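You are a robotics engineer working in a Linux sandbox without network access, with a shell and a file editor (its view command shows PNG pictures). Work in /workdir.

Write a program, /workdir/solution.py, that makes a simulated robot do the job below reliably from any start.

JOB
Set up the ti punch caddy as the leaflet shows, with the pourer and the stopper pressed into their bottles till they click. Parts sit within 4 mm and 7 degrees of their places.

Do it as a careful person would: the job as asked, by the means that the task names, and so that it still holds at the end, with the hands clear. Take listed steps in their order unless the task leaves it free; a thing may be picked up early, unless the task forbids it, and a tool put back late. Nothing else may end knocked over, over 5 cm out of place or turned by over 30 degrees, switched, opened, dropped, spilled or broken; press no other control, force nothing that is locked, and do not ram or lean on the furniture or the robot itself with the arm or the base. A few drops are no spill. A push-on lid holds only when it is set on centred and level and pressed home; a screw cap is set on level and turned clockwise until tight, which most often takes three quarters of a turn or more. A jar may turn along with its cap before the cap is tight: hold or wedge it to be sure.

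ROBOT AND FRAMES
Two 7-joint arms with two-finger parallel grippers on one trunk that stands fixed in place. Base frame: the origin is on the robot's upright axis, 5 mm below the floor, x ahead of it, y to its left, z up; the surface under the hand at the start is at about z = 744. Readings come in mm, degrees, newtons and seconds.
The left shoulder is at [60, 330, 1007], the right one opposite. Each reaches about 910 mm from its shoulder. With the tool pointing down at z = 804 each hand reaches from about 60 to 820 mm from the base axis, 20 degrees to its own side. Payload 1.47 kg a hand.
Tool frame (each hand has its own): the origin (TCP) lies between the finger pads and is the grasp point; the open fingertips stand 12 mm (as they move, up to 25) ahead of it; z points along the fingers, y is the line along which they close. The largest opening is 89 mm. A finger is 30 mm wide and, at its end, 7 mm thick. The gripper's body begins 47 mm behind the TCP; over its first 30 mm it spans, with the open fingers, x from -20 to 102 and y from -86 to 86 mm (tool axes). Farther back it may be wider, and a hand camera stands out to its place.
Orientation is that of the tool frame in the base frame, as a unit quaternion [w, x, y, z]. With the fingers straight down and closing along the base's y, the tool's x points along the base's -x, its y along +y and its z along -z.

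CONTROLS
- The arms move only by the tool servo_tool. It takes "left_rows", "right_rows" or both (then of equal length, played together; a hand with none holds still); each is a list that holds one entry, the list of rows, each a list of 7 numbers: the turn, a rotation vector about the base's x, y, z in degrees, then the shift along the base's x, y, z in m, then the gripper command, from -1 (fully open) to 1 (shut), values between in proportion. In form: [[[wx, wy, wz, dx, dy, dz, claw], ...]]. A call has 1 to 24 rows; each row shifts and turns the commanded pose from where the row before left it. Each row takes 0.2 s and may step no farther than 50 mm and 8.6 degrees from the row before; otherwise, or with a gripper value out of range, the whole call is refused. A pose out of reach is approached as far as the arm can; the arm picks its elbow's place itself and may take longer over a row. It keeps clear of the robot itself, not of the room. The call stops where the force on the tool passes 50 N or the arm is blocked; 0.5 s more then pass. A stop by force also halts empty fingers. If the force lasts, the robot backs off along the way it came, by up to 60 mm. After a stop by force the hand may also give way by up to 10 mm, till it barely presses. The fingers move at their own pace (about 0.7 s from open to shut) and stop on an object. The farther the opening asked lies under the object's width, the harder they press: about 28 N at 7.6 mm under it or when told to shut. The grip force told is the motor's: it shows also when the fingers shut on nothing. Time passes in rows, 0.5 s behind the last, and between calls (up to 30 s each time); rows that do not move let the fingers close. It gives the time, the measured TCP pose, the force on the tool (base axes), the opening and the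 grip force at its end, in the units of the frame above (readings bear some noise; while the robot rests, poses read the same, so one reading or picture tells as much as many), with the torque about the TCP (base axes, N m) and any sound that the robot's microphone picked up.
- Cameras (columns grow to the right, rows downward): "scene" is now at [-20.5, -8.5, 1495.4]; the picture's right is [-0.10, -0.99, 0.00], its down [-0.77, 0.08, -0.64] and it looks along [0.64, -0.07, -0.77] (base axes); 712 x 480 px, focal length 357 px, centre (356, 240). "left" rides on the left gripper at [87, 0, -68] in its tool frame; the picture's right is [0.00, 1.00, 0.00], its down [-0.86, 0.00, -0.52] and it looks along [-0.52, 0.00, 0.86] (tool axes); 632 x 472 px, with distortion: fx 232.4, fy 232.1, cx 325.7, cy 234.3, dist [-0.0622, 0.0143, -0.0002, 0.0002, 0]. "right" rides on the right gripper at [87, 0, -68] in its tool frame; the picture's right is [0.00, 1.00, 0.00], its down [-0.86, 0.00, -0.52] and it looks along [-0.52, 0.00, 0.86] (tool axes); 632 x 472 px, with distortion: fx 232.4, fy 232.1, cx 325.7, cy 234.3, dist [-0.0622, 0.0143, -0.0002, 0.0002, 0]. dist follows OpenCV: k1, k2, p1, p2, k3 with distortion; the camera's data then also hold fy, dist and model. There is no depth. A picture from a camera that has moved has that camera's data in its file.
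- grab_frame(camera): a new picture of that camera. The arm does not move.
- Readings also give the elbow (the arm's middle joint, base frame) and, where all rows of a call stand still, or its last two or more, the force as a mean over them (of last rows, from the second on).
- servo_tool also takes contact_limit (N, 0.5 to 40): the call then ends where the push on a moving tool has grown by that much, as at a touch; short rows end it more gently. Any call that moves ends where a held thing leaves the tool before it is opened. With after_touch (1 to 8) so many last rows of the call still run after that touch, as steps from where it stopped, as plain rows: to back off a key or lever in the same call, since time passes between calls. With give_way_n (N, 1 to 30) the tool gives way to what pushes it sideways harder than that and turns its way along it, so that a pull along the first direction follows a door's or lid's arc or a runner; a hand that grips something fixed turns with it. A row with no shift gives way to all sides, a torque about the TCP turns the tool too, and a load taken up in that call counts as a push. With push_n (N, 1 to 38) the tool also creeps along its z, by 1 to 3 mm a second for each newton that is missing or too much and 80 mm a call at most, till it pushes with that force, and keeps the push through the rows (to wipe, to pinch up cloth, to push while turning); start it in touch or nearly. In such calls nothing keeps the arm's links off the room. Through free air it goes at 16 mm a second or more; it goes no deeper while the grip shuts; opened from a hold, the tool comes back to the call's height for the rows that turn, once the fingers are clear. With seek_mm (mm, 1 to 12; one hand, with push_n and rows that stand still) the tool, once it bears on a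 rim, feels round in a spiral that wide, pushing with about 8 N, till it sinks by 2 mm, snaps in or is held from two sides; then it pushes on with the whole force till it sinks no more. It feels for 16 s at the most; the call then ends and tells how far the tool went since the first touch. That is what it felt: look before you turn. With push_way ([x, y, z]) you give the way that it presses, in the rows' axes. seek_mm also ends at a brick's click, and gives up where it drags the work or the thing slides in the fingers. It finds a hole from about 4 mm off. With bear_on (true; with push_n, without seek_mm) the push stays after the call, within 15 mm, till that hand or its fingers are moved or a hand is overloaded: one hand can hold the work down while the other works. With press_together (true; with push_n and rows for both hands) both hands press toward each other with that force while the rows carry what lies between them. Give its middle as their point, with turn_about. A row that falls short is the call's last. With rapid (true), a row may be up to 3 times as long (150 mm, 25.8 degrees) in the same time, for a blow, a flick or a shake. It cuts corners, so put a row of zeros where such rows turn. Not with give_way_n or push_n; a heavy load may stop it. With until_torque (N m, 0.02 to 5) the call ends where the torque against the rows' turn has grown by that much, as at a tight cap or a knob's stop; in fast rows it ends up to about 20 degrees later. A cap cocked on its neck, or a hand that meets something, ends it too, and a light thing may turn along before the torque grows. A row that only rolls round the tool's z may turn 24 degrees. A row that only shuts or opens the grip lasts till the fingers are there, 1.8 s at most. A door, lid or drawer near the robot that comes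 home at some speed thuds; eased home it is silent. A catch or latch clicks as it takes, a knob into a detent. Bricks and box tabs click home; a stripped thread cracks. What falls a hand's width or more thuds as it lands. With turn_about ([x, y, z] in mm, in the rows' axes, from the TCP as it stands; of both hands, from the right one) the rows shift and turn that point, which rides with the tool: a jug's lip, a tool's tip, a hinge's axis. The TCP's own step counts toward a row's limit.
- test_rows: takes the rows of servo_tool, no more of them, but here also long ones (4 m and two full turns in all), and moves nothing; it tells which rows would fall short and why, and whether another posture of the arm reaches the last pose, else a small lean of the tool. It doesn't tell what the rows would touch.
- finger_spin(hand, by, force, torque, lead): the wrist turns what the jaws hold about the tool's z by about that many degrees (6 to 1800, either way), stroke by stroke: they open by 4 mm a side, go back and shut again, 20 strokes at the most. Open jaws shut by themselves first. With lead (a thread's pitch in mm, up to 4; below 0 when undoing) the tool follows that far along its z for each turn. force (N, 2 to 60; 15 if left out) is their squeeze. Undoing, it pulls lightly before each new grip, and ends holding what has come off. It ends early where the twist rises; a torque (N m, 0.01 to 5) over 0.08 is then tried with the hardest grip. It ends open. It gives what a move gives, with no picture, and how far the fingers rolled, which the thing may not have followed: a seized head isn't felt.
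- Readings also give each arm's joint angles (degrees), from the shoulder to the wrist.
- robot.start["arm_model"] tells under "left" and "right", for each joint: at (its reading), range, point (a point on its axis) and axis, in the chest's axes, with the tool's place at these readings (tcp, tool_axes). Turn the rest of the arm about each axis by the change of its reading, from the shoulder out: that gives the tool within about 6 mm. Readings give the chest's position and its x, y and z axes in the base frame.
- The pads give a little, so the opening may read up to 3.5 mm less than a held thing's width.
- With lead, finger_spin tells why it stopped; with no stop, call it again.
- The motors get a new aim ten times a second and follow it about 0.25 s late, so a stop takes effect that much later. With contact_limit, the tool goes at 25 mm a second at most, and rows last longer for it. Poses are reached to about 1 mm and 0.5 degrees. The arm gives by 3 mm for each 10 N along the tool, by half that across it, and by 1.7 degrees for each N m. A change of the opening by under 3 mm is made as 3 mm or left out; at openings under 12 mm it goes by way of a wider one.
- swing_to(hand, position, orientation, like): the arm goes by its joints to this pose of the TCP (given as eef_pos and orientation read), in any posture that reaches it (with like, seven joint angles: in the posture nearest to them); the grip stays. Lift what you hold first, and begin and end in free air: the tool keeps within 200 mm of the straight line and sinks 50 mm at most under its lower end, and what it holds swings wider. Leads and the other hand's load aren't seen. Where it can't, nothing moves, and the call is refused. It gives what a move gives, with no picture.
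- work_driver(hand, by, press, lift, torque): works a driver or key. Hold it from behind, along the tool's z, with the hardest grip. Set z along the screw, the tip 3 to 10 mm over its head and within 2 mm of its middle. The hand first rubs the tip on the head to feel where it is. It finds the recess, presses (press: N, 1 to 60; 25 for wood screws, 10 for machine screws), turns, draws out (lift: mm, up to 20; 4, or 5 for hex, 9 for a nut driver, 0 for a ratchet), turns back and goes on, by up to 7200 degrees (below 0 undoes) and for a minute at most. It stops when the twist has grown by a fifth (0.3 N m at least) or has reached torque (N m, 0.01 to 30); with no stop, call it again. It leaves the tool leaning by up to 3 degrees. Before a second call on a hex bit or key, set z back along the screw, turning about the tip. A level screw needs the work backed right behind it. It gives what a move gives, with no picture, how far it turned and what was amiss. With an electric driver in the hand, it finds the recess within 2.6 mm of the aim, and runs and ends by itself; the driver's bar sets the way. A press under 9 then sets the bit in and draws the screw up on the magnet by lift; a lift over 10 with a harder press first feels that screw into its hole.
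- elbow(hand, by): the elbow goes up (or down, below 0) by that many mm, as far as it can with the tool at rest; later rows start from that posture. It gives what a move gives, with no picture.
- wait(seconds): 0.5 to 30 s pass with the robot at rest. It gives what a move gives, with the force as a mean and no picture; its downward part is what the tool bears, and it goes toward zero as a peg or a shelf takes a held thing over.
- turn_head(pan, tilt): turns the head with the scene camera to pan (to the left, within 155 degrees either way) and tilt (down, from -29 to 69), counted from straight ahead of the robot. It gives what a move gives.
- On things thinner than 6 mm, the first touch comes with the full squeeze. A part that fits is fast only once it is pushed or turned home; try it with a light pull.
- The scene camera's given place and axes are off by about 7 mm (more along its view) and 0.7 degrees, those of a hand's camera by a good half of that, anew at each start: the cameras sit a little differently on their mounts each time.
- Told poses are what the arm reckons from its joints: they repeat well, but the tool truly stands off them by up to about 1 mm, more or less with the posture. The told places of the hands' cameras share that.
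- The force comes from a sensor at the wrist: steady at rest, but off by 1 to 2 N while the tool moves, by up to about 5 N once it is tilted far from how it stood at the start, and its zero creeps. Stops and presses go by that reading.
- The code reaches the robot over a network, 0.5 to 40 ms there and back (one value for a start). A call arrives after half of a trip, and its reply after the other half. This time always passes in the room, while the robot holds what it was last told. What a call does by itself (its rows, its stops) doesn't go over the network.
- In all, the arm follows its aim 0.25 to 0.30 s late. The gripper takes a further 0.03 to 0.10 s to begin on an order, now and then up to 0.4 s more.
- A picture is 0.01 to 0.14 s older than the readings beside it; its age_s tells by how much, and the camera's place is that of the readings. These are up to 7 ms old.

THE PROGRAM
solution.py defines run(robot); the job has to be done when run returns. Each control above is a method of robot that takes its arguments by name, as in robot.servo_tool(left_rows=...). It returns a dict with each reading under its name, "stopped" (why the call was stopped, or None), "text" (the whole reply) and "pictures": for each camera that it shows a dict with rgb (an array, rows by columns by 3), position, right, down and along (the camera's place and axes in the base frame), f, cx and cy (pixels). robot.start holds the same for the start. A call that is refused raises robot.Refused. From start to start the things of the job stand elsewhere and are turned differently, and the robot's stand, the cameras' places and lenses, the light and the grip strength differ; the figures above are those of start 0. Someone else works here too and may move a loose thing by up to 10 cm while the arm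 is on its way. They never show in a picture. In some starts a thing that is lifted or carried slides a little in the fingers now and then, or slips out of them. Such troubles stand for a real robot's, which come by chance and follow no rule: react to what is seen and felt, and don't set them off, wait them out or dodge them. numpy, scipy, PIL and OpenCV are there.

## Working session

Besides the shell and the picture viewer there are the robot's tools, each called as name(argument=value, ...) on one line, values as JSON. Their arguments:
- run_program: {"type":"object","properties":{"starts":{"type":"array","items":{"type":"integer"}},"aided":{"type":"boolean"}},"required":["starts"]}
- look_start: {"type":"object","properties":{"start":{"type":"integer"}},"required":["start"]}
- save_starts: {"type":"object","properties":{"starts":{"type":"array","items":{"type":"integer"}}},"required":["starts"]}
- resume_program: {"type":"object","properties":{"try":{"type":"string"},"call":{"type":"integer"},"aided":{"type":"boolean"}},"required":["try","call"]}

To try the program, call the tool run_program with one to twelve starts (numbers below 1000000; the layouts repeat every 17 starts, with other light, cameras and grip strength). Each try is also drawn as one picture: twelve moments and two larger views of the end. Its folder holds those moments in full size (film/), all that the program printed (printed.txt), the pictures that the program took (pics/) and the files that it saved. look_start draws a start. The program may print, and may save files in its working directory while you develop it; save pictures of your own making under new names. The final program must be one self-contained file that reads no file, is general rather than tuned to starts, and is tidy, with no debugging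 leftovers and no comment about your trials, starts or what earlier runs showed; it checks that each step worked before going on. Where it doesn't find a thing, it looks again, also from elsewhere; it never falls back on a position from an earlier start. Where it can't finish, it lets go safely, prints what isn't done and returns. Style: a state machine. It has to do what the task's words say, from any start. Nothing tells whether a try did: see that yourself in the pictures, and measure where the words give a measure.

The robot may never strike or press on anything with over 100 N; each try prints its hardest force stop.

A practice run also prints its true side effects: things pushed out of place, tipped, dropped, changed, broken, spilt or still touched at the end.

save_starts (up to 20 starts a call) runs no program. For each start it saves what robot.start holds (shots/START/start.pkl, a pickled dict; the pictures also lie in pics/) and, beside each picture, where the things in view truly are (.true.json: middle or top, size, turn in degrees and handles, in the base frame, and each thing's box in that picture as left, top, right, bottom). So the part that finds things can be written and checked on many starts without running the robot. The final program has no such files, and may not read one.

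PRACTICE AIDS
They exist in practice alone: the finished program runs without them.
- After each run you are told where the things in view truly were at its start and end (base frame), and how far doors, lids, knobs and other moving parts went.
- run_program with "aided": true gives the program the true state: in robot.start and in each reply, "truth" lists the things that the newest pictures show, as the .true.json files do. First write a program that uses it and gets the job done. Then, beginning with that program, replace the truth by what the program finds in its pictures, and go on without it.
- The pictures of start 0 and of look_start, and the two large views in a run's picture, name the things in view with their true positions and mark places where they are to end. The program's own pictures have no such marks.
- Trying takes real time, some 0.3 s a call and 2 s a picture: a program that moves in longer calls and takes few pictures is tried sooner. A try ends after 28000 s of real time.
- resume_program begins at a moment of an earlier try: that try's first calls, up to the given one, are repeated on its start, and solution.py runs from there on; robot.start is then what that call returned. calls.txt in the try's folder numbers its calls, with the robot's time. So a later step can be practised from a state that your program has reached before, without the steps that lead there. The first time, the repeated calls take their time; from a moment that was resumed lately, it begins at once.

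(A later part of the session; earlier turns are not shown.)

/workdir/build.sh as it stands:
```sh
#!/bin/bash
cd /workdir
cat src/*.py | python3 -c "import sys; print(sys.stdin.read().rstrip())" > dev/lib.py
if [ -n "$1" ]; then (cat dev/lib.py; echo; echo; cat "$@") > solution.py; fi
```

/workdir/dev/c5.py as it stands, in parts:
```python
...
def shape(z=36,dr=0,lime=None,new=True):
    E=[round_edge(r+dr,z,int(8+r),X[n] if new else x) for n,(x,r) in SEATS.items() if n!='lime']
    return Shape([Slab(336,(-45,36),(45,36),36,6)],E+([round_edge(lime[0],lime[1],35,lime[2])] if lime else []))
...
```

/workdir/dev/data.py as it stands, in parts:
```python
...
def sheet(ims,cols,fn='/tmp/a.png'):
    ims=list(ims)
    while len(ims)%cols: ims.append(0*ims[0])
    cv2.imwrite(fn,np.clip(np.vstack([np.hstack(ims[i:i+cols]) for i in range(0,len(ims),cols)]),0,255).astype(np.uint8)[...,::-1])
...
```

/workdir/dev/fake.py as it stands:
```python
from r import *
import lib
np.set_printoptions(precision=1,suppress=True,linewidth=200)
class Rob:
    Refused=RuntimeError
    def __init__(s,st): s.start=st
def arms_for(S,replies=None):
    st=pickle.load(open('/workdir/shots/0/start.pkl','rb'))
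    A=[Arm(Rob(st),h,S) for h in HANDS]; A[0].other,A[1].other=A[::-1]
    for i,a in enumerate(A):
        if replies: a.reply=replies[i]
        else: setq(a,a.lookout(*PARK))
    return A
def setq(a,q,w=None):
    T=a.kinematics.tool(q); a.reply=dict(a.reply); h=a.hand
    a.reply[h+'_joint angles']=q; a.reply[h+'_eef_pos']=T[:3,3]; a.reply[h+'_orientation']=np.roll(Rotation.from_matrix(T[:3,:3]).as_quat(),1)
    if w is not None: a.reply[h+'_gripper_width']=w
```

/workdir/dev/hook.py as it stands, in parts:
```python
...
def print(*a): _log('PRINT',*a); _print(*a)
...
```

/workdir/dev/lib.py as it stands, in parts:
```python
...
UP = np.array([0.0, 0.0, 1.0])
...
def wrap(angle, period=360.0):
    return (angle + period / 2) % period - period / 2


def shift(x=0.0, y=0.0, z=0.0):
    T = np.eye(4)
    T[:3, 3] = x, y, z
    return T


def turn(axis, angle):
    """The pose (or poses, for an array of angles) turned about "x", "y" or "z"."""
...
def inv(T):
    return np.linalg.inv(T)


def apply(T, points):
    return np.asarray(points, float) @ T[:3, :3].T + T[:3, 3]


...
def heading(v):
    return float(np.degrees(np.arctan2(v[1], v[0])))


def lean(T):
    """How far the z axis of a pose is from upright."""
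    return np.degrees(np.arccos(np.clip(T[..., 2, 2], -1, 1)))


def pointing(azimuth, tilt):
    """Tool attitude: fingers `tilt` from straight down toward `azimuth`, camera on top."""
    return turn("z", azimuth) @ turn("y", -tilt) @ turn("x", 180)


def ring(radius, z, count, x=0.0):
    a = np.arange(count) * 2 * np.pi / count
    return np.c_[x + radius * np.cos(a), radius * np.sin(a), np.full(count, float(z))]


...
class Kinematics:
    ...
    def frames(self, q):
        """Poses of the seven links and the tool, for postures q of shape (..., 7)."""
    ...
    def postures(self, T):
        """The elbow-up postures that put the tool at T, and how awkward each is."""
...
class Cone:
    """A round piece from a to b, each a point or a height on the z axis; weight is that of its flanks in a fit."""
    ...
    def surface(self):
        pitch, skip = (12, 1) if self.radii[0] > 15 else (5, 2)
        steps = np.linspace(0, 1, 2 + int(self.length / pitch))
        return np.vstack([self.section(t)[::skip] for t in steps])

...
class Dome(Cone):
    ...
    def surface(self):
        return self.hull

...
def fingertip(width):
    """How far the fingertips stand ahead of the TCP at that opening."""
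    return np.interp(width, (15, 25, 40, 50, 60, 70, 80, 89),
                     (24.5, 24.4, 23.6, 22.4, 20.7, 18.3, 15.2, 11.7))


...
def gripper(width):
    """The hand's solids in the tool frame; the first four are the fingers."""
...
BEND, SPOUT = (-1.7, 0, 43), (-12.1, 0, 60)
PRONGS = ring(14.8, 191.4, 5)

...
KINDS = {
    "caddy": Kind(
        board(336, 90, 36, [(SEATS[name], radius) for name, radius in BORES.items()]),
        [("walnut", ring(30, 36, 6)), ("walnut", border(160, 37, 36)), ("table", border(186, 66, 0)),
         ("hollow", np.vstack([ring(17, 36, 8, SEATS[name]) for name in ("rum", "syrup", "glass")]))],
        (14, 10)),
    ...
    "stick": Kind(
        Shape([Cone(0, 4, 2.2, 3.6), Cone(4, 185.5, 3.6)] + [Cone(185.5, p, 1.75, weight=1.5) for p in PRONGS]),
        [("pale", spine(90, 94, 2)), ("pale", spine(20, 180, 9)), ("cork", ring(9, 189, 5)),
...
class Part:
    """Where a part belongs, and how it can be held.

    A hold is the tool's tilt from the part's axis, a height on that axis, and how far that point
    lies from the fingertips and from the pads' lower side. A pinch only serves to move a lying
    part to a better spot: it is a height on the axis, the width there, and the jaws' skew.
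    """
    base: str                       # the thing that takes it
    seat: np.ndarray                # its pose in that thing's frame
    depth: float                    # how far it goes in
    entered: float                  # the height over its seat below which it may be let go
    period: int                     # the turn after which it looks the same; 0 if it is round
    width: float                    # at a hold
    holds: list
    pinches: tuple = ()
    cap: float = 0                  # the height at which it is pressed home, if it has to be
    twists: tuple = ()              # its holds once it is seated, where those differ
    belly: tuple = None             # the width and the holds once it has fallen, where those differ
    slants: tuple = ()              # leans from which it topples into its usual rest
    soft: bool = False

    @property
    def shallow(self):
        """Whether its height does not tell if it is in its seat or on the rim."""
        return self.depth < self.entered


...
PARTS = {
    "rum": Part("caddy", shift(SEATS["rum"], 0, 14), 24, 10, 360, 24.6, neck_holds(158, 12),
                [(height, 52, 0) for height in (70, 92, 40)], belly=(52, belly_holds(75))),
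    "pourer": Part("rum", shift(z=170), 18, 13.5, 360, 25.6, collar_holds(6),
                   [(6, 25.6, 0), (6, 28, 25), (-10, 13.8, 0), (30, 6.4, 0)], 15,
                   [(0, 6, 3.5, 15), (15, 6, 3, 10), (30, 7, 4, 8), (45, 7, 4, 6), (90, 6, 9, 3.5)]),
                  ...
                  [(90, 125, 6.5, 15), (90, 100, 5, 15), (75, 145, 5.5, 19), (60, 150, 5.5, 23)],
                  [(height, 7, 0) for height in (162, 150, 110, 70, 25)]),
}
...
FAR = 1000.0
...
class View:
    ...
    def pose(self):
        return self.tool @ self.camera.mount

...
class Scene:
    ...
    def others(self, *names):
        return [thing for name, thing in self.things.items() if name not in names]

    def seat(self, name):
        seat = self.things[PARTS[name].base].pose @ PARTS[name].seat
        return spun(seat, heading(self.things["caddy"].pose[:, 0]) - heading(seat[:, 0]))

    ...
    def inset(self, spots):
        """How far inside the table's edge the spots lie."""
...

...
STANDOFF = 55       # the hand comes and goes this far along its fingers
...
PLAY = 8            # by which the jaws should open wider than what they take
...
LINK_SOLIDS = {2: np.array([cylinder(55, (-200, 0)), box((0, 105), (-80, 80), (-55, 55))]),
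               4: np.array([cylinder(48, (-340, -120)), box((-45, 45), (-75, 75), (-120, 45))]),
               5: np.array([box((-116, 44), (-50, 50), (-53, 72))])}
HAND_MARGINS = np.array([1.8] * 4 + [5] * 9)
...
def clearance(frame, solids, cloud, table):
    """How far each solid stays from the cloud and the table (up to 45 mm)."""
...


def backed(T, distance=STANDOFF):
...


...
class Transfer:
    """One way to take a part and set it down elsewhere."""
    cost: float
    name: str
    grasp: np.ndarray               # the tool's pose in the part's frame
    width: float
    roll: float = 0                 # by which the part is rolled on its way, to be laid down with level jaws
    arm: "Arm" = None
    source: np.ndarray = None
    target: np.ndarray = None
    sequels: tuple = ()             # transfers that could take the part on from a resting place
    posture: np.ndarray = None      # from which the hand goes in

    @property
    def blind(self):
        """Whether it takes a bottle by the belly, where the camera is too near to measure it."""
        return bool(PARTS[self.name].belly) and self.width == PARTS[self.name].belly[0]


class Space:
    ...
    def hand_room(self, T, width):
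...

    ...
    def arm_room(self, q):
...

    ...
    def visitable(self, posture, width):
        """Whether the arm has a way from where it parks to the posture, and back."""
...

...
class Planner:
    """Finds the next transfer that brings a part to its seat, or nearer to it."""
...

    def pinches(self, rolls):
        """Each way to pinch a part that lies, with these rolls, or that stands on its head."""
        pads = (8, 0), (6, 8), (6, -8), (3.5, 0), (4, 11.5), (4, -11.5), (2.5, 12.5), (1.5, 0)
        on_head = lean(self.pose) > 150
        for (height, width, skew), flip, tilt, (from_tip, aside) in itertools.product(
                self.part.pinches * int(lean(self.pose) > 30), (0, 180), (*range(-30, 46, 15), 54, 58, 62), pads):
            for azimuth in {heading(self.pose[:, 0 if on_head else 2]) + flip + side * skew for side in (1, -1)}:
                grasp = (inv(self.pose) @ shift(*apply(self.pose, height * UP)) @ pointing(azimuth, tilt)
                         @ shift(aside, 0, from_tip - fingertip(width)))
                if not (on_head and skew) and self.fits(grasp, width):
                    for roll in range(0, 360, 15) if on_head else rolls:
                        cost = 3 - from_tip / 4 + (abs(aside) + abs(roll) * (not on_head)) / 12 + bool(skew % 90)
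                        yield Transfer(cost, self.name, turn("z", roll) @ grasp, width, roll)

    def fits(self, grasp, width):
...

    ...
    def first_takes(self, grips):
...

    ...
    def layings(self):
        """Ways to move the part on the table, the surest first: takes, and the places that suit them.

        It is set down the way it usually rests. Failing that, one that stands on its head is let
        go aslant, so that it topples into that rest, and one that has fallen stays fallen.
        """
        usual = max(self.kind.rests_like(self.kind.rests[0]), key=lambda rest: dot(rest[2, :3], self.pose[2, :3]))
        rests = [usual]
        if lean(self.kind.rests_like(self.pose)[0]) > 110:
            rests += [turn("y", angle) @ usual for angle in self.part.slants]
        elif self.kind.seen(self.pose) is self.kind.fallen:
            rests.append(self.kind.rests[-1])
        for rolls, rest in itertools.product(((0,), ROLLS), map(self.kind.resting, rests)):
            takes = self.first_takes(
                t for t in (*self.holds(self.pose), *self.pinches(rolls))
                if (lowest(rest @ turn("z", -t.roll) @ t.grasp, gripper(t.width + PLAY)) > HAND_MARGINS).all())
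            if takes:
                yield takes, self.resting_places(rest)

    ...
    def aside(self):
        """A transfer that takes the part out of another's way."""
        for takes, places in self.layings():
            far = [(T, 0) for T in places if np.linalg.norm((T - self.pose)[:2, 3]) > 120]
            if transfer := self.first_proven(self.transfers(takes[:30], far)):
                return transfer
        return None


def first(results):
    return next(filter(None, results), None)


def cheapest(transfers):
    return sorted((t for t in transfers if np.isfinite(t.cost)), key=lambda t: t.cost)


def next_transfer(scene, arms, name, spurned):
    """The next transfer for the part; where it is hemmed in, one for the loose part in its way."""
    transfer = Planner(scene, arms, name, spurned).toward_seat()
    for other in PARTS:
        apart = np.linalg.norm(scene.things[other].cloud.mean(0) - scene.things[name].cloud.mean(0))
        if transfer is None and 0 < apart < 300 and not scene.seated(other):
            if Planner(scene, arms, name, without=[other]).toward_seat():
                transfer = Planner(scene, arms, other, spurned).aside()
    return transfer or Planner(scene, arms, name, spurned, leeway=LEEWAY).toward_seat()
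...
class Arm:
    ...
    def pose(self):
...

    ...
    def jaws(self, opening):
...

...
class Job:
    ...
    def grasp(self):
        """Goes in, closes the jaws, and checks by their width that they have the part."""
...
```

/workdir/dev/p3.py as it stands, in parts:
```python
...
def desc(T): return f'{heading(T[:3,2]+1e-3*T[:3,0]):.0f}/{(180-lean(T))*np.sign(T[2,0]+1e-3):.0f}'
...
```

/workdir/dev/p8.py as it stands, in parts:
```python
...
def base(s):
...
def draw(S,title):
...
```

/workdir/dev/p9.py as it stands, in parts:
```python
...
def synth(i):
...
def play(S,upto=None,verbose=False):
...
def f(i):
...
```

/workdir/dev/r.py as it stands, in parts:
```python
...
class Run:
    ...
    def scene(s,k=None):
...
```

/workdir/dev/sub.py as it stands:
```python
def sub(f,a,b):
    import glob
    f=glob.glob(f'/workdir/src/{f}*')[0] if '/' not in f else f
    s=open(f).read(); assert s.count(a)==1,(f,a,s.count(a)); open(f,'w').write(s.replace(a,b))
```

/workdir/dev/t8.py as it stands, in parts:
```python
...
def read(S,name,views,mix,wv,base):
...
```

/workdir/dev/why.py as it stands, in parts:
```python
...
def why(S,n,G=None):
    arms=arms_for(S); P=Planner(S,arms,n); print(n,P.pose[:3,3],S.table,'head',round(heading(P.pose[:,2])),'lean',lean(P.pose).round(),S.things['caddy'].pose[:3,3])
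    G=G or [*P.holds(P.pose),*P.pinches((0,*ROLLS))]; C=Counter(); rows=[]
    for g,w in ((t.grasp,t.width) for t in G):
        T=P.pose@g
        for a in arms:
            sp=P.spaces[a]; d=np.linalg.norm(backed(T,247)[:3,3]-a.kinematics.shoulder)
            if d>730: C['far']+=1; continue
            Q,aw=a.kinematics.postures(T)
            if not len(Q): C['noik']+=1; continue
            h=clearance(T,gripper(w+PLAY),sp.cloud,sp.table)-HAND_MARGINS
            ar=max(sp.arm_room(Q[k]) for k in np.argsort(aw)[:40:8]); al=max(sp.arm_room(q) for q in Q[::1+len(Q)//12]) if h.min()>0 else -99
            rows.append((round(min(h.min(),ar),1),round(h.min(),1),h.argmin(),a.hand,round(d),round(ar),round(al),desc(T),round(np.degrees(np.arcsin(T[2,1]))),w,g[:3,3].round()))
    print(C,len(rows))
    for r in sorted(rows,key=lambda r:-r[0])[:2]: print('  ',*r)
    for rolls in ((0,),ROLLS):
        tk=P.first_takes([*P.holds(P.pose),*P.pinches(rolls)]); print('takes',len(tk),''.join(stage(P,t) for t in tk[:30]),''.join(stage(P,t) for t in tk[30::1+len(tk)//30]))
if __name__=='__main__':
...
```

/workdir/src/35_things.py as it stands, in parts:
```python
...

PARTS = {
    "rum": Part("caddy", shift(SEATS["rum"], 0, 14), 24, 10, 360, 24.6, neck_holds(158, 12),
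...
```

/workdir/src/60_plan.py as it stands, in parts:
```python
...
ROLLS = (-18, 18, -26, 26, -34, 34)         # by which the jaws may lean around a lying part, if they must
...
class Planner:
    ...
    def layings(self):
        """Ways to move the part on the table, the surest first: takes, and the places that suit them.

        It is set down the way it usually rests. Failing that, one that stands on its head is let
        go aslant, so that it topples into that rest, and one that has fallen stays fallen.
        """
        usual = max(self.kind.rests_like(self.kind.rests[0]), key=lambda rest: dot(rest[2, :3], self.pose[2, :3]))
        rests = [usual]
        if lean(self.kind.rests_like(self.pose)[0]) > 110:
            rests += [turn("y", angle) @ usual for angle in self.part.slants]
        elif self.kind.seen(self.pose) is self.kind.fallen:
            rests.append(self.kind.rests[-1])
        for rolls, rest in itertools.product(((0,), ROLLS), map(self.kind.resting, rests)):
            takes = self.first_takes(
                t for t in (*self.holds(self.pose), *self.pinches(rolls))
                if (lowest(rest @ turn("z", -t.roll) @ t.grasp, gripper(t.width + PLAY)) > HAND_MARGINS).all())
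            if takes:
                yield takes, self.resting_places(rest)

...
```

```bash
cd /workdir && export OMP_NUM_THREADS=1 OPENBLAS_NUM_THREADS=1 && PYTHONPATH=dev:$PYTHONPATH python3 - <<'E'
from sub import sub
sub('60','''    def pinches(self, rolls):
        """Each way to pinch a part that lies, with these rolls, or that stands on its head."""
''','''    def pinches(self, spots, rolls=(0,)):
        """Each way to pinch a part at these spots while it lies, with these rolls, or stands on its head."""
''')
sub('60','''                self.part.pinches * int(lean(self.pose) > 30), (0, 180), (*range(-30, 46, 15), 54, 58, 62), pads):''',
'''                spots * int(lean(self.pose) > 30), (0, 180), (*range(-30, 46, 15), 54, 58, 62), pads):''')
sub('60','''*self.pinches(rolls))''','''*self.pinches(self.part.pinches, rolls))''')
sub('60','''    sequels: tuple = () ''','''    swivels: bool = False           # whether the closing jaws alone turn the part to its target
    sequels: tuple = () ''')
sub('60','''                return transfer
        return None


def first(''','''                return transfer
        return None

    def swivel(self):
        """A skewed pinch that turns a slender part where it lies, till it is in line with the jaws."""
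        for take in self.first_takes(self.pinches(self.part.swivels))[:30]:
            T, local, space = self.pose @ take.grasp, inv(take.grasp), self.spaces[take.arm]
            pivot = shift(*apply(self.pose, -local[1, 3] / local[1, 2] * UP))
            angle = wrap(heading(T[:, 1]) + 90 - heading(self.pose[:, 2]), 180)
            sweep = pivot @ turn("z", np.linspace(angle / 12, angle, 12)) @ inv(pivot) @ self.pose
            if (all(clearance(pose, self.kind.shape.solids, space.cloud, -FAR).min() > 3 for pose in sweep)
                    and self.scene.inset(apply(sweep[-1], self.kind.shape.cloud)[:, :2]).min() > 20
                    and all(space.hand_room(backed(T, d), take.width + PLAY) > 0 for d in (18, 36, STANDOFF))):
                posture = space.posture([backed(T), T])
                if posture is not None and space.visitable(posture, take.width + 2 * PLAY):
                    return replace(take, target=sweep[-1], swivels=True, posture=posture)
        return None


def first(''')
sub('35','''    soft: bool = False
''','''    swivels: tuple = ()             # pinches that turn it as the jaws close
    soft: bool = False
''')
sub('35','''                  [(height, 7, 0) for height in (162, 150, 110, 70, 25)]),''','''                  [(height, 7, 0) for height in (162, 150, 110, 70, 25)],
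                  swivels=[(height, *skewed) for height in (150, 70, 25) for skewed in ((16, 20), (24, 35), (32, 50))]),''')
E
./build.sh; cat > dev/sw.py <<'E'
from p9 import *
for a in sys.argv[1:]:
    S=base(a[1:]) if a[0]=='b' else synth(int(a))
    arms=arms_for(S); P=Planner(S,arms,'stick'); t0=time.time()
    G=list(P.pinches(P.part.swivels)); tk=P.first_takes(G)
    t=P.swivel(); print(a,len(G),len(tk),f'{time.time()-t0:.0f}s',end=' ')
    if t:
        print(t.arm.hand,desc(t.source@t.grasp),t.width,round(heading(t.source[:,2])),round(heading(t.target[:,2])),round(t.cost,1),end=' ')
        S.things['stick'].pose=t.target; u=Planner(S,arms,'stick').aside(); print('aside',u and round(u.cost,1))
    else: print('none')
E
cd dev; timeout 550 python3 sw.py b519 22 73 101
```

```text
b519 590 0 1s none
22 590 2 1s none
73 590 4 1s none
101 590 10 1s right 14/45 32 -36 14 4.0 aside 3.0
```

```bash
cd /workdir/dev && export OMP_NUM_THREADS=1 OPENBLAS_NUM_THREADS=1 && sed -i 's/P.pinches((0,\*ROLLS))/P.pinches(P.part.pinches,(0,*ROLLS))/; s/P.pinches(rolls)/P.pinches(P.part.pinches,rolls)/' why.py && cat > sw2.py <<'E'
from why import *
ims=[]
for a in sys.argv[1:]:
    S=base(a[1:]) if a[0]=='b' else synth(int(a))
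    arms=arms_for(S); P=Planner(S,arms,'stick'); print('==',a)
    G=list(P.pinches([(h,w,s) for h in (8,15,25,45,70,110,150,165) for w,s in((16,20),(24,35),(32,50),(36,65))]))
    rows=[]
    for t in G:
        T=P.pose@t.grasp; w=t.width
        for a_ in arms:
            sp=P.spaces[a_]; d=np.linalg.norm(backed(T,247)[:3,3]-a_.kinematics.shoulder)
            if d>730: continue
            Q,aw=a_.kinematics.postures(T)
            if not len(Q): continue
            h=clearance(T,gripper(w+PLAY),sp.cloud,sp.table)-HAND_MARGINS
            k=max(np.argsort(aw)[:40:8],key=lambda k:sp.arm_room(Q[k])); ar=sp.arm_room(Q[k])
            rows.append((round(min(h.min(),ar),1),round(h.min(),1),h.argmin(),a_.hand,round(d),round(ar),desc(T),w,t.grasp[:3,3].round(),T,Q[k],a_))
    for r in sorted(rows,key=lambda r:-r[0])[:6]:
        T,q,a_=r[-3:]; F=a_.kinematics.frames(q)
        hb=min(S.things,key=lambda n:clearance(T,gripper(r[7]+PLAY),S.things[n].cloud,-FAR).min()+99*(n=='stick'))
        ab=min(((clearance(F[k],s,S.things[n].cloud,-FAR).min().round(),n,k) for n in S.things for k,s in LINK_SOLIDS.items()))
        print('  ',*r[:-3],hb,ab)
    ims.append(cv2.resize(draw(S,a),None,fx=1.6,fy=1.6))
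sheet(ims,3)
E
timeout 550 python3 sw2.py b519 22 73; grep -n "def sheet" -A6 *.py | head -12
```

```text
== b519
   -0.0 -0.0 0 left 694 7 -30/30 32 [-25.   0.  17.] block (np.float64(19.0), 'syrup', 5)
   -0.1 -0.1 0 left 707 5 -45/30 24 [-25.  -0.  16.] block (np.float64(17.0), 'syrup', 5)
   -0.5 -0.5 0 left 705 7 -45/30 24 [-25.  -0.   9.] block (np.float64(19.0), 'syrup', 5)
   -1.7 0.6 0 left 698 -2 -30/30 32 [-25.   0.  27.] block (np.float64(10.0), 'leaflet', 2)
   -1.9 -1.9 0 left 707 3 -45/30 24 [-23.  -0.  16.] block (np.float64(15.0), 'syrup', 5)
   -2.3 -2.3 0 left 705 6 -45/30 24 [-23.  -0.   9.] block (np.float64(18.0), 'syrup', 5)
== 22
   2.0 2.0 3 left 708 33 -41/30 32 [-25.  -0. 151.] caddy (np.float64(45.0), 'block', 2)
   1.1 1.1 3 left 708 33 -41/30 32 [-23.   0. 151.] caddy (np.float64(45.0), 'block', 2)
   -2.2 -2.2 2 right 692 33 39/30 32 [-25.  -0.  72.] caddy (np.float64(45.0), 'block', 2)
   -2.7 -2.7 2 right 709 33 54/30 24 [-23.   0.  71.] caddy (np.float64(45.0), 'block', 2)
   -2.7 -2.7 2 right 709 33 54/30 24 [-25.   0.  71.] caddy (np.float64(45.0), 'block', 2)
   -3.4 -3.4 4 left 714 33 24/45 36 [-24.   6. 149.] caddy (np.float64(45.0), 'block', 2)
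== 73
   7.9 7.9 0 right 656 14 6/45 36 [-24.  -6. 149.] caddy (np.float64(26.0), 'rum', 4)
   7.7 7.7 0 right 671 24 -9/45 32 [-24.  -5. 147.] caddy (np.float64(36.0), 'rum', 4)
   5.9 5.9 0 right 672 23 -9/45 32 [-22.  -5. 147.] caddy (np.float64(35.0), 'rum', 4)
   5.6 5.6 0 right 713 15 -9/30 32 [-25.   0. 112.] caddy (np.float64(27.0), 'rum', 4)
   2.4 3.8 5 right 665 2 -9/45 32 [-24.  -5. 107.] caddy (np.float64(14.0), 'rum', 4)
   2.0 2.0 0 right 700 3 -24/45 24 [-19.  -4. 145.] caddy (np.float64(15.0), 'rum', 4)
data.py:10:def sheet(ims,cols,fn='/tmp/a.png'):
data.py-11-    ims=list(ims)
data.py-12-    while len(ims)%cols: ims.append(0*ims[0])
data.py-13-    cv2.imwrite(fn,np.clip(np.vstack([np.hstack(ims[i:i+cols]) for i in range(0,len(ims),cols)]),0,255).astype(np.uint8)[...,::-1])
data.py-14-def crop(v,uv,size=200,sc=None,dots=True):
data.py-15-    c=(uv.min(0)+uv.max(0))/2; sc=sc or min(5,size/(np.ptp(uv,axis=0).max()+16))
data.py-16-    im=cv2.warpAffine(v.image,np.array([[sc,0,size/2-c[0]*sc],[0,sc,size/2-c[1]*sc]]),(size,size),flags=cv2.INTER_CUBIC)
```

```bash
cd /workdir/dev && export OMP_NUM_THREADS=1 OPENBLAS_NUM_THREADS=1 && cat > sw3.py <<'E'
from why import *
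for a in sys.argv[1:]:
    S=base(a[1:]) if a[0]=='b' else synth(int(a))
    arms=arms_for(S); P=Planner(S,arms,'stick'); print('==',a)
    rows=[]
    for h,skew,flip,tilt,(ft,aside) in itertools.product((8,15,25,70,150,162),range(-60,61,10),(0,180),(15,22,30,37,45,54),((8,0),(6,8),(6,-8),(4,11.5),(4,-11.5))):
        for w in range(8,45,2):
            g=inv(P.pose)@shift(*apply(P.pose,h*UP))@pointing(heading(P.pose[:,2])+flip+skew,tilt)@shift(aside,0,ft-fingertip(w))
            T=P.pose@g
            if min(np.linalg.norm(backed(T,247)[:3,3]-a_.kinematics.shoulder) for a_ in arms)>735: w=None; break
            if P.fits(g,w): break
        else: continue
        if w is None: continue
        for a_ in arms:
            sp=P.spaces[a_]; d=np.linalg.norm(backed(T,247)[:3,3]-a_.kinematics.shoulder)
            if d>730: continue
            Q,aw=a_.kinematics.postures(T)
            if not len(Q): continue
            hh=clearance(T,gripper(w+PLAY),sp.cloud,sp.table)-HAND_MARGINS
            ar=max(sp.arm_room(Q[k]) for k in np.argsort(aw)[:40:8])
            rows.append((round(min(hh.min(),ar),1),round(hh.min(),1),hh.argmin(),a_.hand,round(d),round(ar),desc(T),'w',w,'h',h,'skew',skew,ft,aside))
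    for r in sorted(rows,key=lambda r:-r[0])[:10]: print('  ',*r)
E
timeout 550 python3 sw3.py b519 22 73
```

```text
== b519
   -0.9 -0.9 0 left 667 1 -20/37 w 44 h 25 skew 60 4 11.5
   -1.4 -1.4 0 left 671 -1 -30/37 w 30 h 25 skew 50 4 11.5
   -1.5 -1.5 0 left 694 6 -30/30 w 38 h 15 skew 50 4 11.5
   -2.0 -2.0 0 left 691 6 -30/30 w 36 h 8 skew 50 4 11.5
   -2.7 -0.9 0 left 698 -3 -30/30 w 38 h 25 skew 50 4 11.5
   -2.9 0.9 0 left 674 -3 -40/45 w 18 h 70 skew 40 4 11.5
   -3.2 -3.2 5 left 639 -3 -20/45 w 38 h 25 skew 60 4 11.5
   -3.6 -2.2 0 left 678 -4 -40/37 w 20 h 15 skew 40 4 11.5
   -4.0 -2.3 0 left 693 -4 -50/37 w 16 h 15 skew 30 4 11.5
   -4.1 -2.8 0 left 673 -4 -40/45 w 24 h 70 skew 40 6 8
== 22
   2.5 2.5 5 left 714 20 -51/30 w 18 h 162 skew 40 4 11.5
   2.3 2.3 5 left 708 33 -41/30 w 26 h 150 skew 50 4 11.5
   -0.5 -0.5 5 left 709 9 -61/37 w 12 h 162 skew 30 4 11.5
   -0.7 -0.7 5 left 695 33 -51/37 w 16 h 150 skew 40 4 11.5
   -1.0 -1.0 4 right 693 33 39/37 w 28 h 150 skew -50 4 11.5
   -1.1 -1.1 4 right 703 33 49/37 w 22 h 150 skew -40 4 11.5
   -1.1 -1.1 5 left 682 33 -41/37 w 24 h 150 skew 50 4 11.5
   -1.2 -1.2 5 left 716 22 -51/30 w 26 h 150 skew 40 6 8
   -1.3 -1.3 5 left 712 33 -61/37 w 12 h 150 skew 30 4 11.5
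   -2.5 -2.5 4 right 717 33 59/30 w 18 h 70 skew -30 4 11.5
== 73
   6.1 6.1 0 right 660 26 1/45 w 36 h 150 skew 60 4 11.5
   6.0 6.0 0 right 696 33 -9/37 w 32 h 150 skew 50 4 11.5
   5.9 5.9 0 right 672 9 -9/45 w 26 h 150 skew 50 4 11.5
   2.3 2.3 0 right 710 20 -19/37 w 28 h 150 skew 40 6 8
   2.0 2.0 0 right 671 13 -9/45 w 32 h 150 skew 50 6 8
   1.9 1.9 0 right 689 10 -19/45 w 22 h 150 skew 40 6 8
   -1.7 -1.7 5 right 707 9 -9/30 w 36 h 70 skew 50 4 11.5
   -2.1 5.7 0 right 690 -2 -19/45 w 16 h 150 skew 40 4 11.5
   -2.2 -2.2 10 right 650 17 -9/54 w 26 h 150 skew 50 4 11.5
   -3.3 -3.3 10 right 673 8 -19/54 w 18 h 162 skew 40 4 11.5
```

```bash
cd /workdir/dev && export OMP_NUM_THREADS=1 OPENBLAS_NUM_THREADS=1 && cat > sw4.py <<'E'
from why import *
for a in sys.argv[1:]:
  for stage_ in (0,1):
    S=base(a[1:]) if a[0]=='b' else synth(int(a))
    if stage_:
        for n in PARTS:
            if n!='stick': S.things[n].pose=S.seat(n)
    arms=arms_for(S); P=Planner(S,arms,'stick'); print('==',a,stage_)
    rows=[];nf=0
    F=shift(*apply(P.pose,185.5*UP))@turn('z',heading(P.pose[:,2]))@turn('y',21)
    for side,tilt,(ft,aside),up in itertools.product((90,-90),(0,15,30,45,54,62),((8,0),(6,8),(4,11.5),(3.5,0),(2.5,12.5)),(13,)):
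        w=3.5
        T=F@shift(z=up)@pointing(side,tilt)@shift(aside,0,ft-fingertip(w)); g=inv(P.pose)@T
        if not P.fits(g,w): continue
        nf+=1
        for a_ in arms:
            sp=P.spaces[a_]; d=np.linalg.norm(backed(T,247)[:3,3]-a_.kinematics.shoulder)
            if d>730: continue
            Q,aw=a_.kinematics.postures(T)
            if not len(Q): continue
            hh=clearance(T,gripper(w+PLAY),sp.cloud,sp.table)-HAND_MARGINS
            ar=max(sp.arm_room(Q[k]) for k in np.argsort(aw)[:40:8])
            rows.append((round(min(hh.min(),ar),1),round(hh.min(),1),hh.argmin(),a_.hand,round(d),round(ar),desc(T),ft,aside))
    print(nf)
    for r in sorted(rows,key=lambda r:-r[0])[:4]: print('  ',*r)
E
timeout 550 python3 sw4.py b519 22 73 101
```

```text
== b519 0
44
   -6.2 0.5 9 right 668 -6 30/49 2.5 12.5
   -7.9 0.9 9 right 668 -8 30/49 4 11.5
   -9.4 2.4 9 right 668 -9 30/49 6 8
   -21.3 2.4 9 right 643 -21 25/57 2.5 12.5
== b519 1
44
   -6.2 17.3 1 right 668 -6 30/49 2.5 12.5
   -7.9 15.7 1 right 668 -8 30/49 4 11.5
   -9.4 12.0 1 right 668 -9 30/49 6 8
   -14.5 17.3 1 right 643 -14 25/57 2.5 12.5
== 22 0
44
   17.5 17.5 0 left 666 33 -32/36 2.5 12.5
   15.8 15.8 0 left 666 33 -32/36 4 11.5
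   14.0 14.0 0 left 717 27 -54/26 3.5 0
   12.6 12.6 0 left 665 33 -32/36 6 8
== 22 1
44
   -16.9 -16.9 10 left 717 -3 -54/26 3.5 0
   -30.6 -30.6 9 left 666 -13 -32/36 2.5 12.5
   -30.9 -30.9 9 left 666 -15 -32/36 4 11.5
   -32.4 -32.4 9 left 665 -15 -32/36 6 8
== 73 0
44
   14.6 17.3 1 right 711 15 51/49 2.5 12.5
   13.0 15.7 1 right 711 13 51/49 4 11.5
   12.5 12.5 10 right 683 25 46/57 2.5 12.5
   10.7 10.7 10 right 683 24 46/57 4 11.5
== 73 1
44
   17.3 17.3 1 right 711 33 51/49 2.5 12.5
   15.7 15.7 1 right 711 33 51/49 4 11.5
   12.5 12.5 10 right 683 33 46/57 2.5 12.5
   12.0 12.0 1 right 709 33 51/49 6 8
== 101 0
44
== 101 1
44
```

```bash
cd /workdir && export OMP_NUM_THREADS=1 OPENBLAS_NUM_THREADS=1 && mkdir -p old/swivel && cp src/*.py old/swivel/ && cp old/src53/*.py src/ && ./build.sh && cd dev && sed -i 's/ar=max(sp.arm_room(Q\[k\]) for k in np.argsort(aw)\[:40:8\])/o=np.argsort(aw); ar=max(sp.arm_room(Q[k]) for k in o[::1+len(o)\/\/10]); a_.n=len(o)/; s/desc(T),ft,aside))/desc(T),ft,aside,a_.n,tilt))/; s/(0,15,30,45,54,62)/(0,15,30,37,45,54,62)/; s/((8,0),(6,8),(4,11.5),(3.5,0),(2.5,12.5))/((8,0),(8,6),(6,8),(3.5,0))/' sw4.py && timeout 550 python3 sw4.py b519; cd ..; cat L; ./L 519 "width|grip" 12 | cut -c1-200; cat dev/hook.py; cat dev/resume.py
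```

```text
== b519 0
28
   0.7 2.4 9 right 668 1 30/49 6 8 53 45
   -7.4 -7.4 9 right 694 -1 35/42 6 8 31 37
   -9.1 7.1 9 right 629 -9 21/64 6 8 247 62
   -21.8 2.4 9 right 644 -22 25/57 6 8 100 54
== b519 1
28
   12.0 12.0 1 right 668 20 30/49 6 8 53 45
   5.8 12.2 1 right 694 6 35/42 6 8 31 37
   -9.1 9.2 10 right 629 -9 21/64 6 8 247 62
   -19.0 12.0 1 right 644 -19 25/57 6 8 100 54
#!/bin/bash
# L start from-regex [lines]
f=$(ls -d runs/*_start$1 | tail -1)/log.txt
sed -n "/$2/,\$p" $f | sed -e 's/stopped in row [0-9]* ([a-z]* hand): the force on the tool changed by as much as was asked.*got/TOUCH/' -e 's/; the commanded pose is now the measured one//' -e 's/stopped in row [0-9]* ([a-z]* hand)://' -e "s/{'contact_limit': \(.*\)}/c\1/" -e 's/  */ /g' -e 's/,//g' -e 's/TRUE-err/E/' | head -${3:-60}
# ---- dev hooks
import pickle as _pk, time as _tm, traceback as _tb
np.set_printoptions(precision=1,suppress=True,linewidth=200)
_NAMES={'rum':'small rum bottle','syrup':'small syrup bottle','pourer':'rum pourer','stopper':'syrup stopper','lime':'serving lime','glass':'small punch glass','stick':'forked swizzle stick','caddy':'punch caddy','block':'drying block','leaflet':'leaflet'}
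_CEN={'caddy':19,'block':15,'leaflet':132,'rum':85,'syrup':62.5,'lime':12,'glass':35,'stick':97,'stopper':-.5,'pourer':(-1.1,0,21.7)}
_LOG=[];_VIEWS=[];_FITS=[];_ST={'n':0,'t':0,'truth':{}}
_print=print
def _log(*a): _LOG.append(f"[{_ST['n']} {_ST['t']:.0f}s] "+' '.join(str(x) for x in a))
def print(*a): _log('PRINT',*a); _print(*a)
class _R:
    def __init__(s,r): s.r=r; s.start=r.start; s.Refused=r.Refused
    def __getattr__(s,k):
        def f(**a):
            _ST['n']+=1
            try: o=getattr(s.r,k)(**a)
            except s.Refused as e: _log('REFUSED',e,np.array(a.get('like')),np.array(a.get('position'))); raise
            _ST['t']=o.get('time',_ST['t'])
            if k=='grab_frame':
                _ST['truth']={t['name']:t for t in o.get('truth') or []}; _ST['pic']=o['pictures'][a['camera']]; return o
            if k=='test_rows': _log('   test',o['text'][:150].replace('\n',' ')); return o
            if k=='wait' and 'heard' not in o: return o
            h=a.get('hand') or ('left' if 'left_rows' in a else 'right')
            d=np.sum(a[h+'_rows'][0],0)[3:6]*1000 if k=='servo_tool' else np.abs(np.subtract(a['like'],o[h+'_joint angles'])).max().round() if k=='swing_to' else ''
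            _log('   ',k[:5],h[0],d,{x:y for x,y in a.items() if x in('contact_limit','seek_mm')} or '','p',o[h+'_eef_pos'],'f',o[h+'_ft_force'],'w',o[h+'_gripper_width'],'g',round(o[h+'_gripper_force']),o['stopped'] or '',*(f'{x}={o[x]}' for x in o if x=='heard' or 'went' in x))
            return o
        return f
def _wrap(c,n,post=None,pre=None):
    g=getattr(c,n)
    def f(s,*a,**k):
        if pre: pre(s,*a,**k)
        o=g(s,*a,**k)
        if post: post(s,o,*a,**k)
        return o
    setattr(c,n,f)
def _look(s,v):
    v.index=len(_VIEWS); v.truth=_ST['truth']; p=dict(_ST['pic']); p['rgb']=None
    _VIEWS.append((s.hand,p,s.reading('eef_pos'),s.width,v.truth,_ST['n']))
_wrap(Arm,'look',_look)
def _err(n,P,T):
    t=T.get(_NAMES[n]); c=_CEN[n]
    if not t: return ''
    return f"TRUE-err {apply(P,np.array(c) if np.ndim(c) else c*UP)-t['centre']} yaw {wrap(heading(P[:,0])-t['yaw']):.0f} tilt {lean(P):.0f}/{t['tilt']}"
def _ref(s,o,name,pose,views,*a,**k):
    _log('  fit',len(_FITS),name,[v.index for v in views][-3:],'d',difference(pose,o[0]),f'met {o[1]:.2f} ev {s.evidence(name,o[0],views):.2f}',_err(name,o[0],views[-1].truth))
    _FITS.append((name,pose,[v.index for v in views],a,k,o,{n:t.pose for n,t in s.things.items()}))
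_wrap(Scene,'refine',_ref)
_wrap(Scene,'find',lambda s,o,n,*a,**k:_log('  find',n,o,k))
_wrap(Scene,'read_label',lambda s,o,n,v:KINDS[n].label and _log('  label',n,o,f'misturn {s.misturn(n):.1f}',_err(n,s.things[n].pose,v[-1].truth)))
def _desc(T): return f'{heading(T[:3,2]+1e-3*T[:3,0]):.0f}/{(180-lean(T))*np.sign(T[2,0]+1e-3):.0f}'
for _s in State:
    if _s is not State.DONE: _wrap(Job,_s.name.lower(),pre=lambda s,_s=_s:_log(_s.name,s.name))
_wrap(Job,'plan',lambda s,o:s.transfer and _log('  plan',s.transfer.name,s.transfer.arm.hand,f'cost {s.transfer.cost:.1f} w {s.transfer.width}',_desc(s.thing.pose@s.transfer.grasp),'>',_desc(s.transfer.target@s.transfer.grasp),s.thing.pose[:3,3],s.transfer.target[:3,3]))
def run(robot):
    job=Job(_R(robot)); t0=_tm.process_time()
    try: job.run()
    except Exception: print(_tb.format_exc())
    print(f"time {_ST['t']:.0f} calls {_ST['n']} pics {len(_VIEWS)} cpu {_tm.process_time()-t0:.0f}")
    open('log.txt','w').write('\n'.join(_LOG)+'\n')
    _pk.dump((_VIEWS,_FITS,{h:c.mount for h,c in job.scene.cameras.items()},job.scene.table,job.scene.outline,{n:t.pose for n,t in job.scene.things.items()},[a.reply for a in job.arms]),open('log.pkl','wb'))
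# practice: begin from a half-done state
_acc=Scene.account_for
def _a(s,name,views,merit):
    if name in PARTS and name not in s.things and PARTS[name].base in s.things and (PARTS[name].base=='caddy' or s.seated(PARTS[name].base)):
        if s.refine(name,s.seat(name),views,IN_SEAT)[1]>0.65:
            s.things[name]=Thing(KINDS[name],s.seat(name)); _DONE.append(name); return True
    return _acc(s,name,views,merit)
Scene.account_for=_a; _DONE=[]
_ch=Job.choose
def _c(s):
    for n in _DONE: s.placed[n]=None; s.pressed[n]=None
    _DONE.clear(); return _ch(s)
Job.choose=_c
```

```bash
cd /workdir && export OMP_NUM_THREADS=1 OPENBLAS_NUM_THREADS=1 && grep -h -B3 -A3 "^.*LIFT stick" runs/052_start13/log.txt | cut -c1-200; grep -h "w [0-2]\.[0-9] g" runs/05[0-2]*/log.txt | sed 's/.* w /w /' | cut -c1-14 | sort | uniq -c | sort -rn | head -20; cat dev/r.py | head -40; grep -n "PRINT" runs/036_start103/log.txt | head; grep -n "PLAN stick" runs/052_start519/log.txt
```

```text
[314 437s]     servo l [  2.5   0.4 -20. ]  p [686.1, -37.9, 803.3] f [0.3, -0.3, 0.8] w 23.1 g 0 
[315 440s]     servo l [  6.2   3.4 -34.3] {'contact_limit': 4} p [692.7, -33.8, 769.6] f [0.2, 0.1, 0.8] w 23.1 g 0 
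[316 441s]     servo l [0. 0. 0.]  p [692.7, -33.7, 769.7] f [0.2, 0.1, 0.6] w 7.1 g 28 
[316 441s] LIFT stick
[317 443s]     servo l [ 0.5  0.7 62.1]  p [693.5, -33.6, 831.7] f [0.4, -0.1, 0.4] w 7.1 g 28 
[319 444s]   fit 202 stick [53] d [ 0.7 -0.5  0.4 -1.  -0.5 -0.2] met 0.92 ev 0.56 TRUE-err [0.1 0.  0.8] yaw 1 tilt 86/87
[319 444s] CARRY stick
     58 w 0.0 g 22 
     37 w 0.0 g 21 
     24 w 0.0 g 23 
     14 w 0.0 g 20 
      9 w 0.0 g 22  he
      2 w 0.0 g 23  he
      1 w 0.0 g 24 
      1 w 0.0 g 22 sto
from data import *
from PIL import Image
class Run:
    def __init__(s,tag):
        s.d=sorted(glob.glob(f'/workdir/runs/*{tag}' if '_' in tag else f'/workdir/runs/*_start{tag}'))[-1]
        s.V,s.F,s.M,s.table,s.outline,s.final,s.replies=pickle.load(open(s.d+'/log.pkl','rb'))
        s.files=[f for f in sorted(glob.glob(s.d+'/pics/*.png'),key=lambda f:int(f.split('/')[-1].split('_')[0])) if '/000_' not in f and 'scene' not in f]
        s.C={h:Camera() for h in HANDS}
        for h in HANDS: s.C[h].mount=s.M[h]
    @lru_cache(48)
    def view(s,i):
        h,p,pos,w,truth,n=s.V[i]; p=dict(p,rgb=np.array(Image.open(s.files[i]).convert('RGB')))
        v=View(p,s.C[h],pos,w); v.truth=truth; v.index=i
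        same=[j for j in range(10) if s.V[j][0]==h and np.linalg.norm(np.subtract(s.V[j][2],pos))<5]
        if i>=10 and same: v.earlier=s.view(same[0])
        return v
    def scene(s,k=None):
        S=Scene(); S.cameras,S.table,S.outline=s.C,s.table,s.outline
        S.things={n:Thing(KINDS[n],p) for n,p in (s.final if k is None else s.F[k][6]).items()}
        return S
    def crops(s,k,size=260,last=3,pose=None):
        name,p0,vi,a,kw,res,_=s.F[k]; S=s.scene(k); out=[]; P=res[0] if pose is None else pose
        for i in vi[-last:]:
            v=s.view(i); e=(KINDS[name].look or KINDS[name].shape).edges(apply(inv(P),v.pose[:3,3])); W=apply(P,e[:,:3])
            ok=v.sees(W,v.cover(S.others(name))); uv=v.project(W[ok] if ok.sum()>3 else W)
            im=crop(v,uv,size,sc=min(5,size/(np.ptp(np.clip(v.project(W),0,632),axis=0).max()+30))); cv2.putText(im,f'{k} {name} v{i}',(3,14),0,.45,(255,255,255)); out.append(im)
        return out
if __name__=='__main__':
    ims=[]
    for a in sys.argv[1:]:
        tag,ks=a.split(':'); R=Run(tag)
        for k in ks.split(','): ims+=[R.view(int(k[1:])).image] if k[0]=='v' else R.crops(int(k))
    sheet(ims,min(len(ims),5 if ims[0].shape[0]<400 else 2))
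623:[381 588s] PRINT plan: no way found to set the glass
705:[433 652s] PRINT plan: no way found to set the glass
798:[494 735s] PRINT Not done: the glass is not set; the stick is not set.
799:[494 735s] PRINT time 735 calls 494 pics 93 cpu 166
597:[342 484s] PLAN stick
674:[392 574s] PLAN stick
749:[440 662s] PLAN stick
```

```bash
cd /workdir && export OMP_NUM_THREADS=1 OPENBLAS_NUM_THREADS=1 && sed -i 's/P.pinches(P.part.pinches,(0,\*ROLLS))/P.pinches((0,*ROLLS))/; s/P.pinches(P.part.pinches,rolls)/P.pinches(rolls)/' dev/why.py && PYTHONPATH=dev:$PYTHONPATH python3 - <<'E'
from sub import sub
sub('60','''def backed(T, distance=STANDOFF):''','''def sampled(awkward):
    """The indices of a few postures, the least awkward first, and more of those than of the others."""
    order = np.argsort(awkward)
    return np.r_[order[:40:8], order[40::1 + len(order) // 8]]


def backed(T, distance=STANDOFF):''')
sub('60','''for q in Q[np.argsort(awkward)[:40:8]]:''','''for q in Q[sampled(awkward)]:''')
sub('60','''for k in np.argsort(awkward)[:40:8] if''','''for k in sampled(awkward) if''')
sub('60','''    def fits(self, grasp, width):''','''    def nips(self):
        """Each way to take a lying part from the side by the prongs that stand up from it."""
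        if self.part.prongs and lean(self.pose) > 60:
            height, width, rake, length = self.part.prongs
            root = shift(*apply(self.pose, height * UP)) @ turn("z", heading(self.pose[:, 2])) @ turn("y", rake)
            for side, tilt in itertools.product((90, -90), (0, 15, 30, 38, 45, 54)):
                grasp = pointing(side, tilt) @ shift(13 * bool(tilt), 0, 2 * bool(tilt) - fingertip(width))
                grasp = inv(self.pose) @ root @ shift(z=length) @ grasp
                if self.fits(grasp, width):
                    yield Transfer(8, self.name, grasp, width)

    def fits(self, grasp, width):''')
sub('60','''*self.pinches(rolls))''','''*self.pinches(rolls), *self.nips())''')
sub('35','''    soft: bool = False
''','''    prongs: tuple = None            # their height on its axis, their width and rake, and how far out to nip them
    soft: bool = False
''')
sub('35','''(162, 150, 110, 70, 25)]),''','''(162, 150, 110, 70, 25)], prongs=(185.5, 3.5, 21, 7.5)),''')
sub('70','self.width > 3 and','self.width > 1.5 and')
E
./build.sh; cd dev; cat > sw5.py <<'E'
from why import *
S=base(519); arms=arms_for(S); P=Planner(S,arms,'stick')
for L in (3,4,5,6,7,8):
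    P.part.prongs=(185.5,3.5,21,L); f=P.fits; P.fits=lambda *a:True
    print(L,[ (clearance(t.grasp,gripper(3.5)[:2],KINDS['stick'].shape.pieces[1].surface(),-FAR).min().round(1).item(), (clearance(t.grasp,gripper(11.5),KINDS['stick'].shape.cloud,-FAR)-HAND_MARGINS).min().round(1).item()) for t in list(P.nips())[:6]]); P.fits=f
E
python3 sw5.py
```

```text
3 [(0.3, -0.0), (-0.2, -2.0), (-0.3, -2.0), (-0.4, -2.0), (-0.5, -2.0), (-0.7, -2.0)]
4 [(0.8, 1.0), (0.3, -1.0), (0.3, -1.2), (0.3, -1.4), (0.2, -1.6), (-0.1, -1.9)]
5 [(1.8, 1.8), (0.3, -0.1), (0.3, -0.4), (0.3, -0.6), (0.3, -0.9), (0.3, -1.2)]
6 [(2.8, 1.8), (0.8, 0.9), (0.6, 0.5), (0.5, 0.2), (0.3, -0.1), (0.3, -0.2)]
7 [(3.7, 1.8), (1.7, 1.8), (1.4, 1.4), (1.2, 1.1), (0.9, 0.9), (0.6, 0.8)]
8 [(4.7, 1.8), (2.7, 1.8), (2.3, 1.8), (2.0, 1.8), (1.7, 1.8), (1.6, 1.8)]
```

```bash
cd /workdir && export OMP_NUM_THREADS=1 OPENBLAS_NUM_THREADS=1 && PYTHONPATH=dev:$PYTHONPATH python3 - <<'E'
from sub import sub
import re
s=open('src/60_plan.py').read()
a=s.index('    def nips(self):'); b=s.index('    def fits(self')
s=s[:a]+'''    def nips(self):
        """Each way to take a part by one of its prongs."""
        for prong, side, tilt in itertools.product(self.part.prongs, (90, -90), (0, -12, 12, -24, 24)):
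            width, rake = 2 * prong.radii[0], np.degrees(np.arccos(prong.axis[2]))
            grasp = (shift(*prong.b) @ turn("z", heading(prong.axis)) @ turn("y", rake) @ pointing(side, tilt)
                     @ shift(z=0.6 * prong.length - abs(tilt) / 20 - fingertip(width)))
            yield Transfer(8 + abs(tilt) / 24, self.name, grasp, width)

'''+s[b:]
open('src/60_plan.py','w').write(s)
sub('35','''    prongs: tuple = None            # their height on its axis, their width and rake, and how far out to nip them
''','''    prongs: tuple = ()              # by which it is taken where no pinch can reach it
''')
sub('35','prongs=(185.5, 3.5, 21, 7.5))','prongs=PRONGS)')
sub('35','PRONGS = ring(14.8, 191.4, 5)','PRONGS = [Cone(185.5, tip, 1.75, weight=1.5) for tip in ring(14.8, 191.4, 5)]')
sub('35','Cone(4, 185.5, 3.6)] + [Cone(185.5, p, 1.75, weight=1.5) for p in PRONGS])','Cone(4, 185.5, 3.6), *PRONGS])')
E
grep -n PRONGS src/*.py; ./build.sh; cd dev; cat > sw5.py <<'E'
from why import *
S=base(519); arms=arms_for(S); P=Planner(S,arms,'stick')
shaft=np.vstack([ring(3.6,z,48) for z in np.arange(150,187,.5)])
print([(clearance(t.grasp,gripper(3.5)[:2],shaft,-FAR).min().round(1).item(), (clearance(t.grasp,gripper(11.5),KINDS['stick'].shape.cloud,-FAR)-HAND_MARGINS).min().round(1).item()) for t in list(P.nips())[:6]])
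print(play(S))
for i in (22,73,101): f(i)
E
timeout 570 python3 sw5.py
```

```text
src/35_things.py:121:PRONGS = [Cone(185.5, tip, 1.75, weight=1.5) for tip in ring(14.8, 191.4, 5)]
src/35_things.py:160:        Shape([Cone(0, 4, 2.2, 3.6), Cone(4, 185.5, 3.6), *PRONGS]),
src/35_things.py:230:                  [(height, 7, 0) for height in (162, 150, 110, 70, 25)], prongs=PRONGS),
[(3.0, -1.1), (3.2, -0.9), (3.2, -1.4), (2.8, -0.9), (2.8, -0.5), (3.0, -1.1)]
(False, 10, 'rum: R0 | pour: R5t R1 | syru: L0 | stop: R4t L0 | lime: L0 | glas: R0 | stic: R15t L1')
ok  22 L5 9 moves 27s rum: MOVE stick L1 | pour: R5s L0 | syru: R1 | stop: R1 | lime: R1 | glas: R0 | stic: L1
ok  73 L5 10 moves 42s rum: L0 | pour: L10t R4s L0 | syru: R0 | stop: L0 | lime: L4 | glas: R0 | stic: R13t R0
BAD 101 L16 10 moves 97s rum: R3t L0 | pour: R7t L4s L0 | syru: L0 | stop: L6t L1 | lime: L1 | glas: L0 | stic: NONE
```

```bash
cd /workdir && export OMP_NUM_THREADS=1 OPENBLAS_NUM_THREADS=1 && cp old/src53/35_things.py src/ && PYTHONPATH=dev:$PYTHONPATH python3 - <<'E'
from sub import sub
s=open('src/60_plan.py').read()
a=s.index('    def nips(self):'); b=s.index('    def fits(self')
s=s[:a]+s[b:]
open('src/60_plan.py','w').write(s)
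sub('60','''*self.nips())''','''*nips)''')
sub('60','''        for rolls, rest in itertools.product(((0,), ROLLS)''','''        nips = [Transfer(8, self.name, grasp, width) for grasp, width in self.part.nips]
        for rolls, rest in itertools.product(((0,), ROLLS)''')
sub('35','''    soft: bool = False
''','''    nips: tuple = ()                # tool poses and widths, for where no pinch can reach it
    soft: bool = False
''')
sub('35','''(162, 150, 110, 70, 25)]),''','''(162, 150, 110, 70, 25)], nips=fork_nips(185.5, 3.5)),''')
sub('35','''PARTS = {''','''def fork_nips(z, width):
    """Grips from the side, with the pads flat on two neighbouring prongs."""
    return [(turn("z", spin) @ shift(z=z) @ turn("y", 63.8) @ pointing(side, tilt)
             @ shift(z=-6 - (tilt / 20) ** 2 - fingertip(width)), width)
            for spin, side, tilt in itertools.product(range(36, 360, 72), (90, -90), range(-33, 34, 11))]


PARTS = {''')
E
./build.sh; cd dev; cat > sw5.py <<'E'
from why import *
S=base(519); arms=arms_for(S); P=Planner(S,arms,'stick')
shaft=np.vstack([ring(3.6,z,48) for z in np.arange(150,187,.5)])
print([(clearance(g,gripper(3.5)[:2],shaft,-FAR).min().round(1).item(), (clearance(g,gripper(11.5),KINDS['stick'].shape.cloud,-FAR)-HAND_MARGINS).min().round(1).item(),clearance(g,gripper(19.5),KINDS['stick'].shape.cloud,-FAR).min().round(1).item()) for g,w in P.part.nips[:7]])
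print(play(S))
for i in (22,73,101): f(i)
E
timeout 570 python3 sw5.py
```

```text
[(5.2, -0.9, 2.1), (3.7, 0.1, 2.8), (2.8, 1.9, 4.2), (2.6, 2.3, 6.2), (2.8, 1.6, 4.0), (3.7, -0.1, 2.8), (5.2, -0.9, 2.3)]
(False, 10, 'rum: R0 | pour: R5t R1 | syru: L0 | stop: R4t L0 | lime: L0 | glas: R0 | stic: R15t L1')
ok  22 L5 9 moves 27s rum: MOVE stick L1 | pour: R5s L0 | syru: R1 | stop: R1 | lime: R1 | glas: R0 | stic: L1
BAD 73 L5 8 moves 33s rum: L0 | pour: L10t R4s L0 | syru: R0 | stop: L0 | lime: L4 | glas: R0 | stic: NONE
BAD 101 L16 10 moves 89s rum: R3t L0 | pour: R7t L4s L0 | syru: L0 | stop: L6t L1 | lime: L1 | glas: L0 | stic: NONE
```

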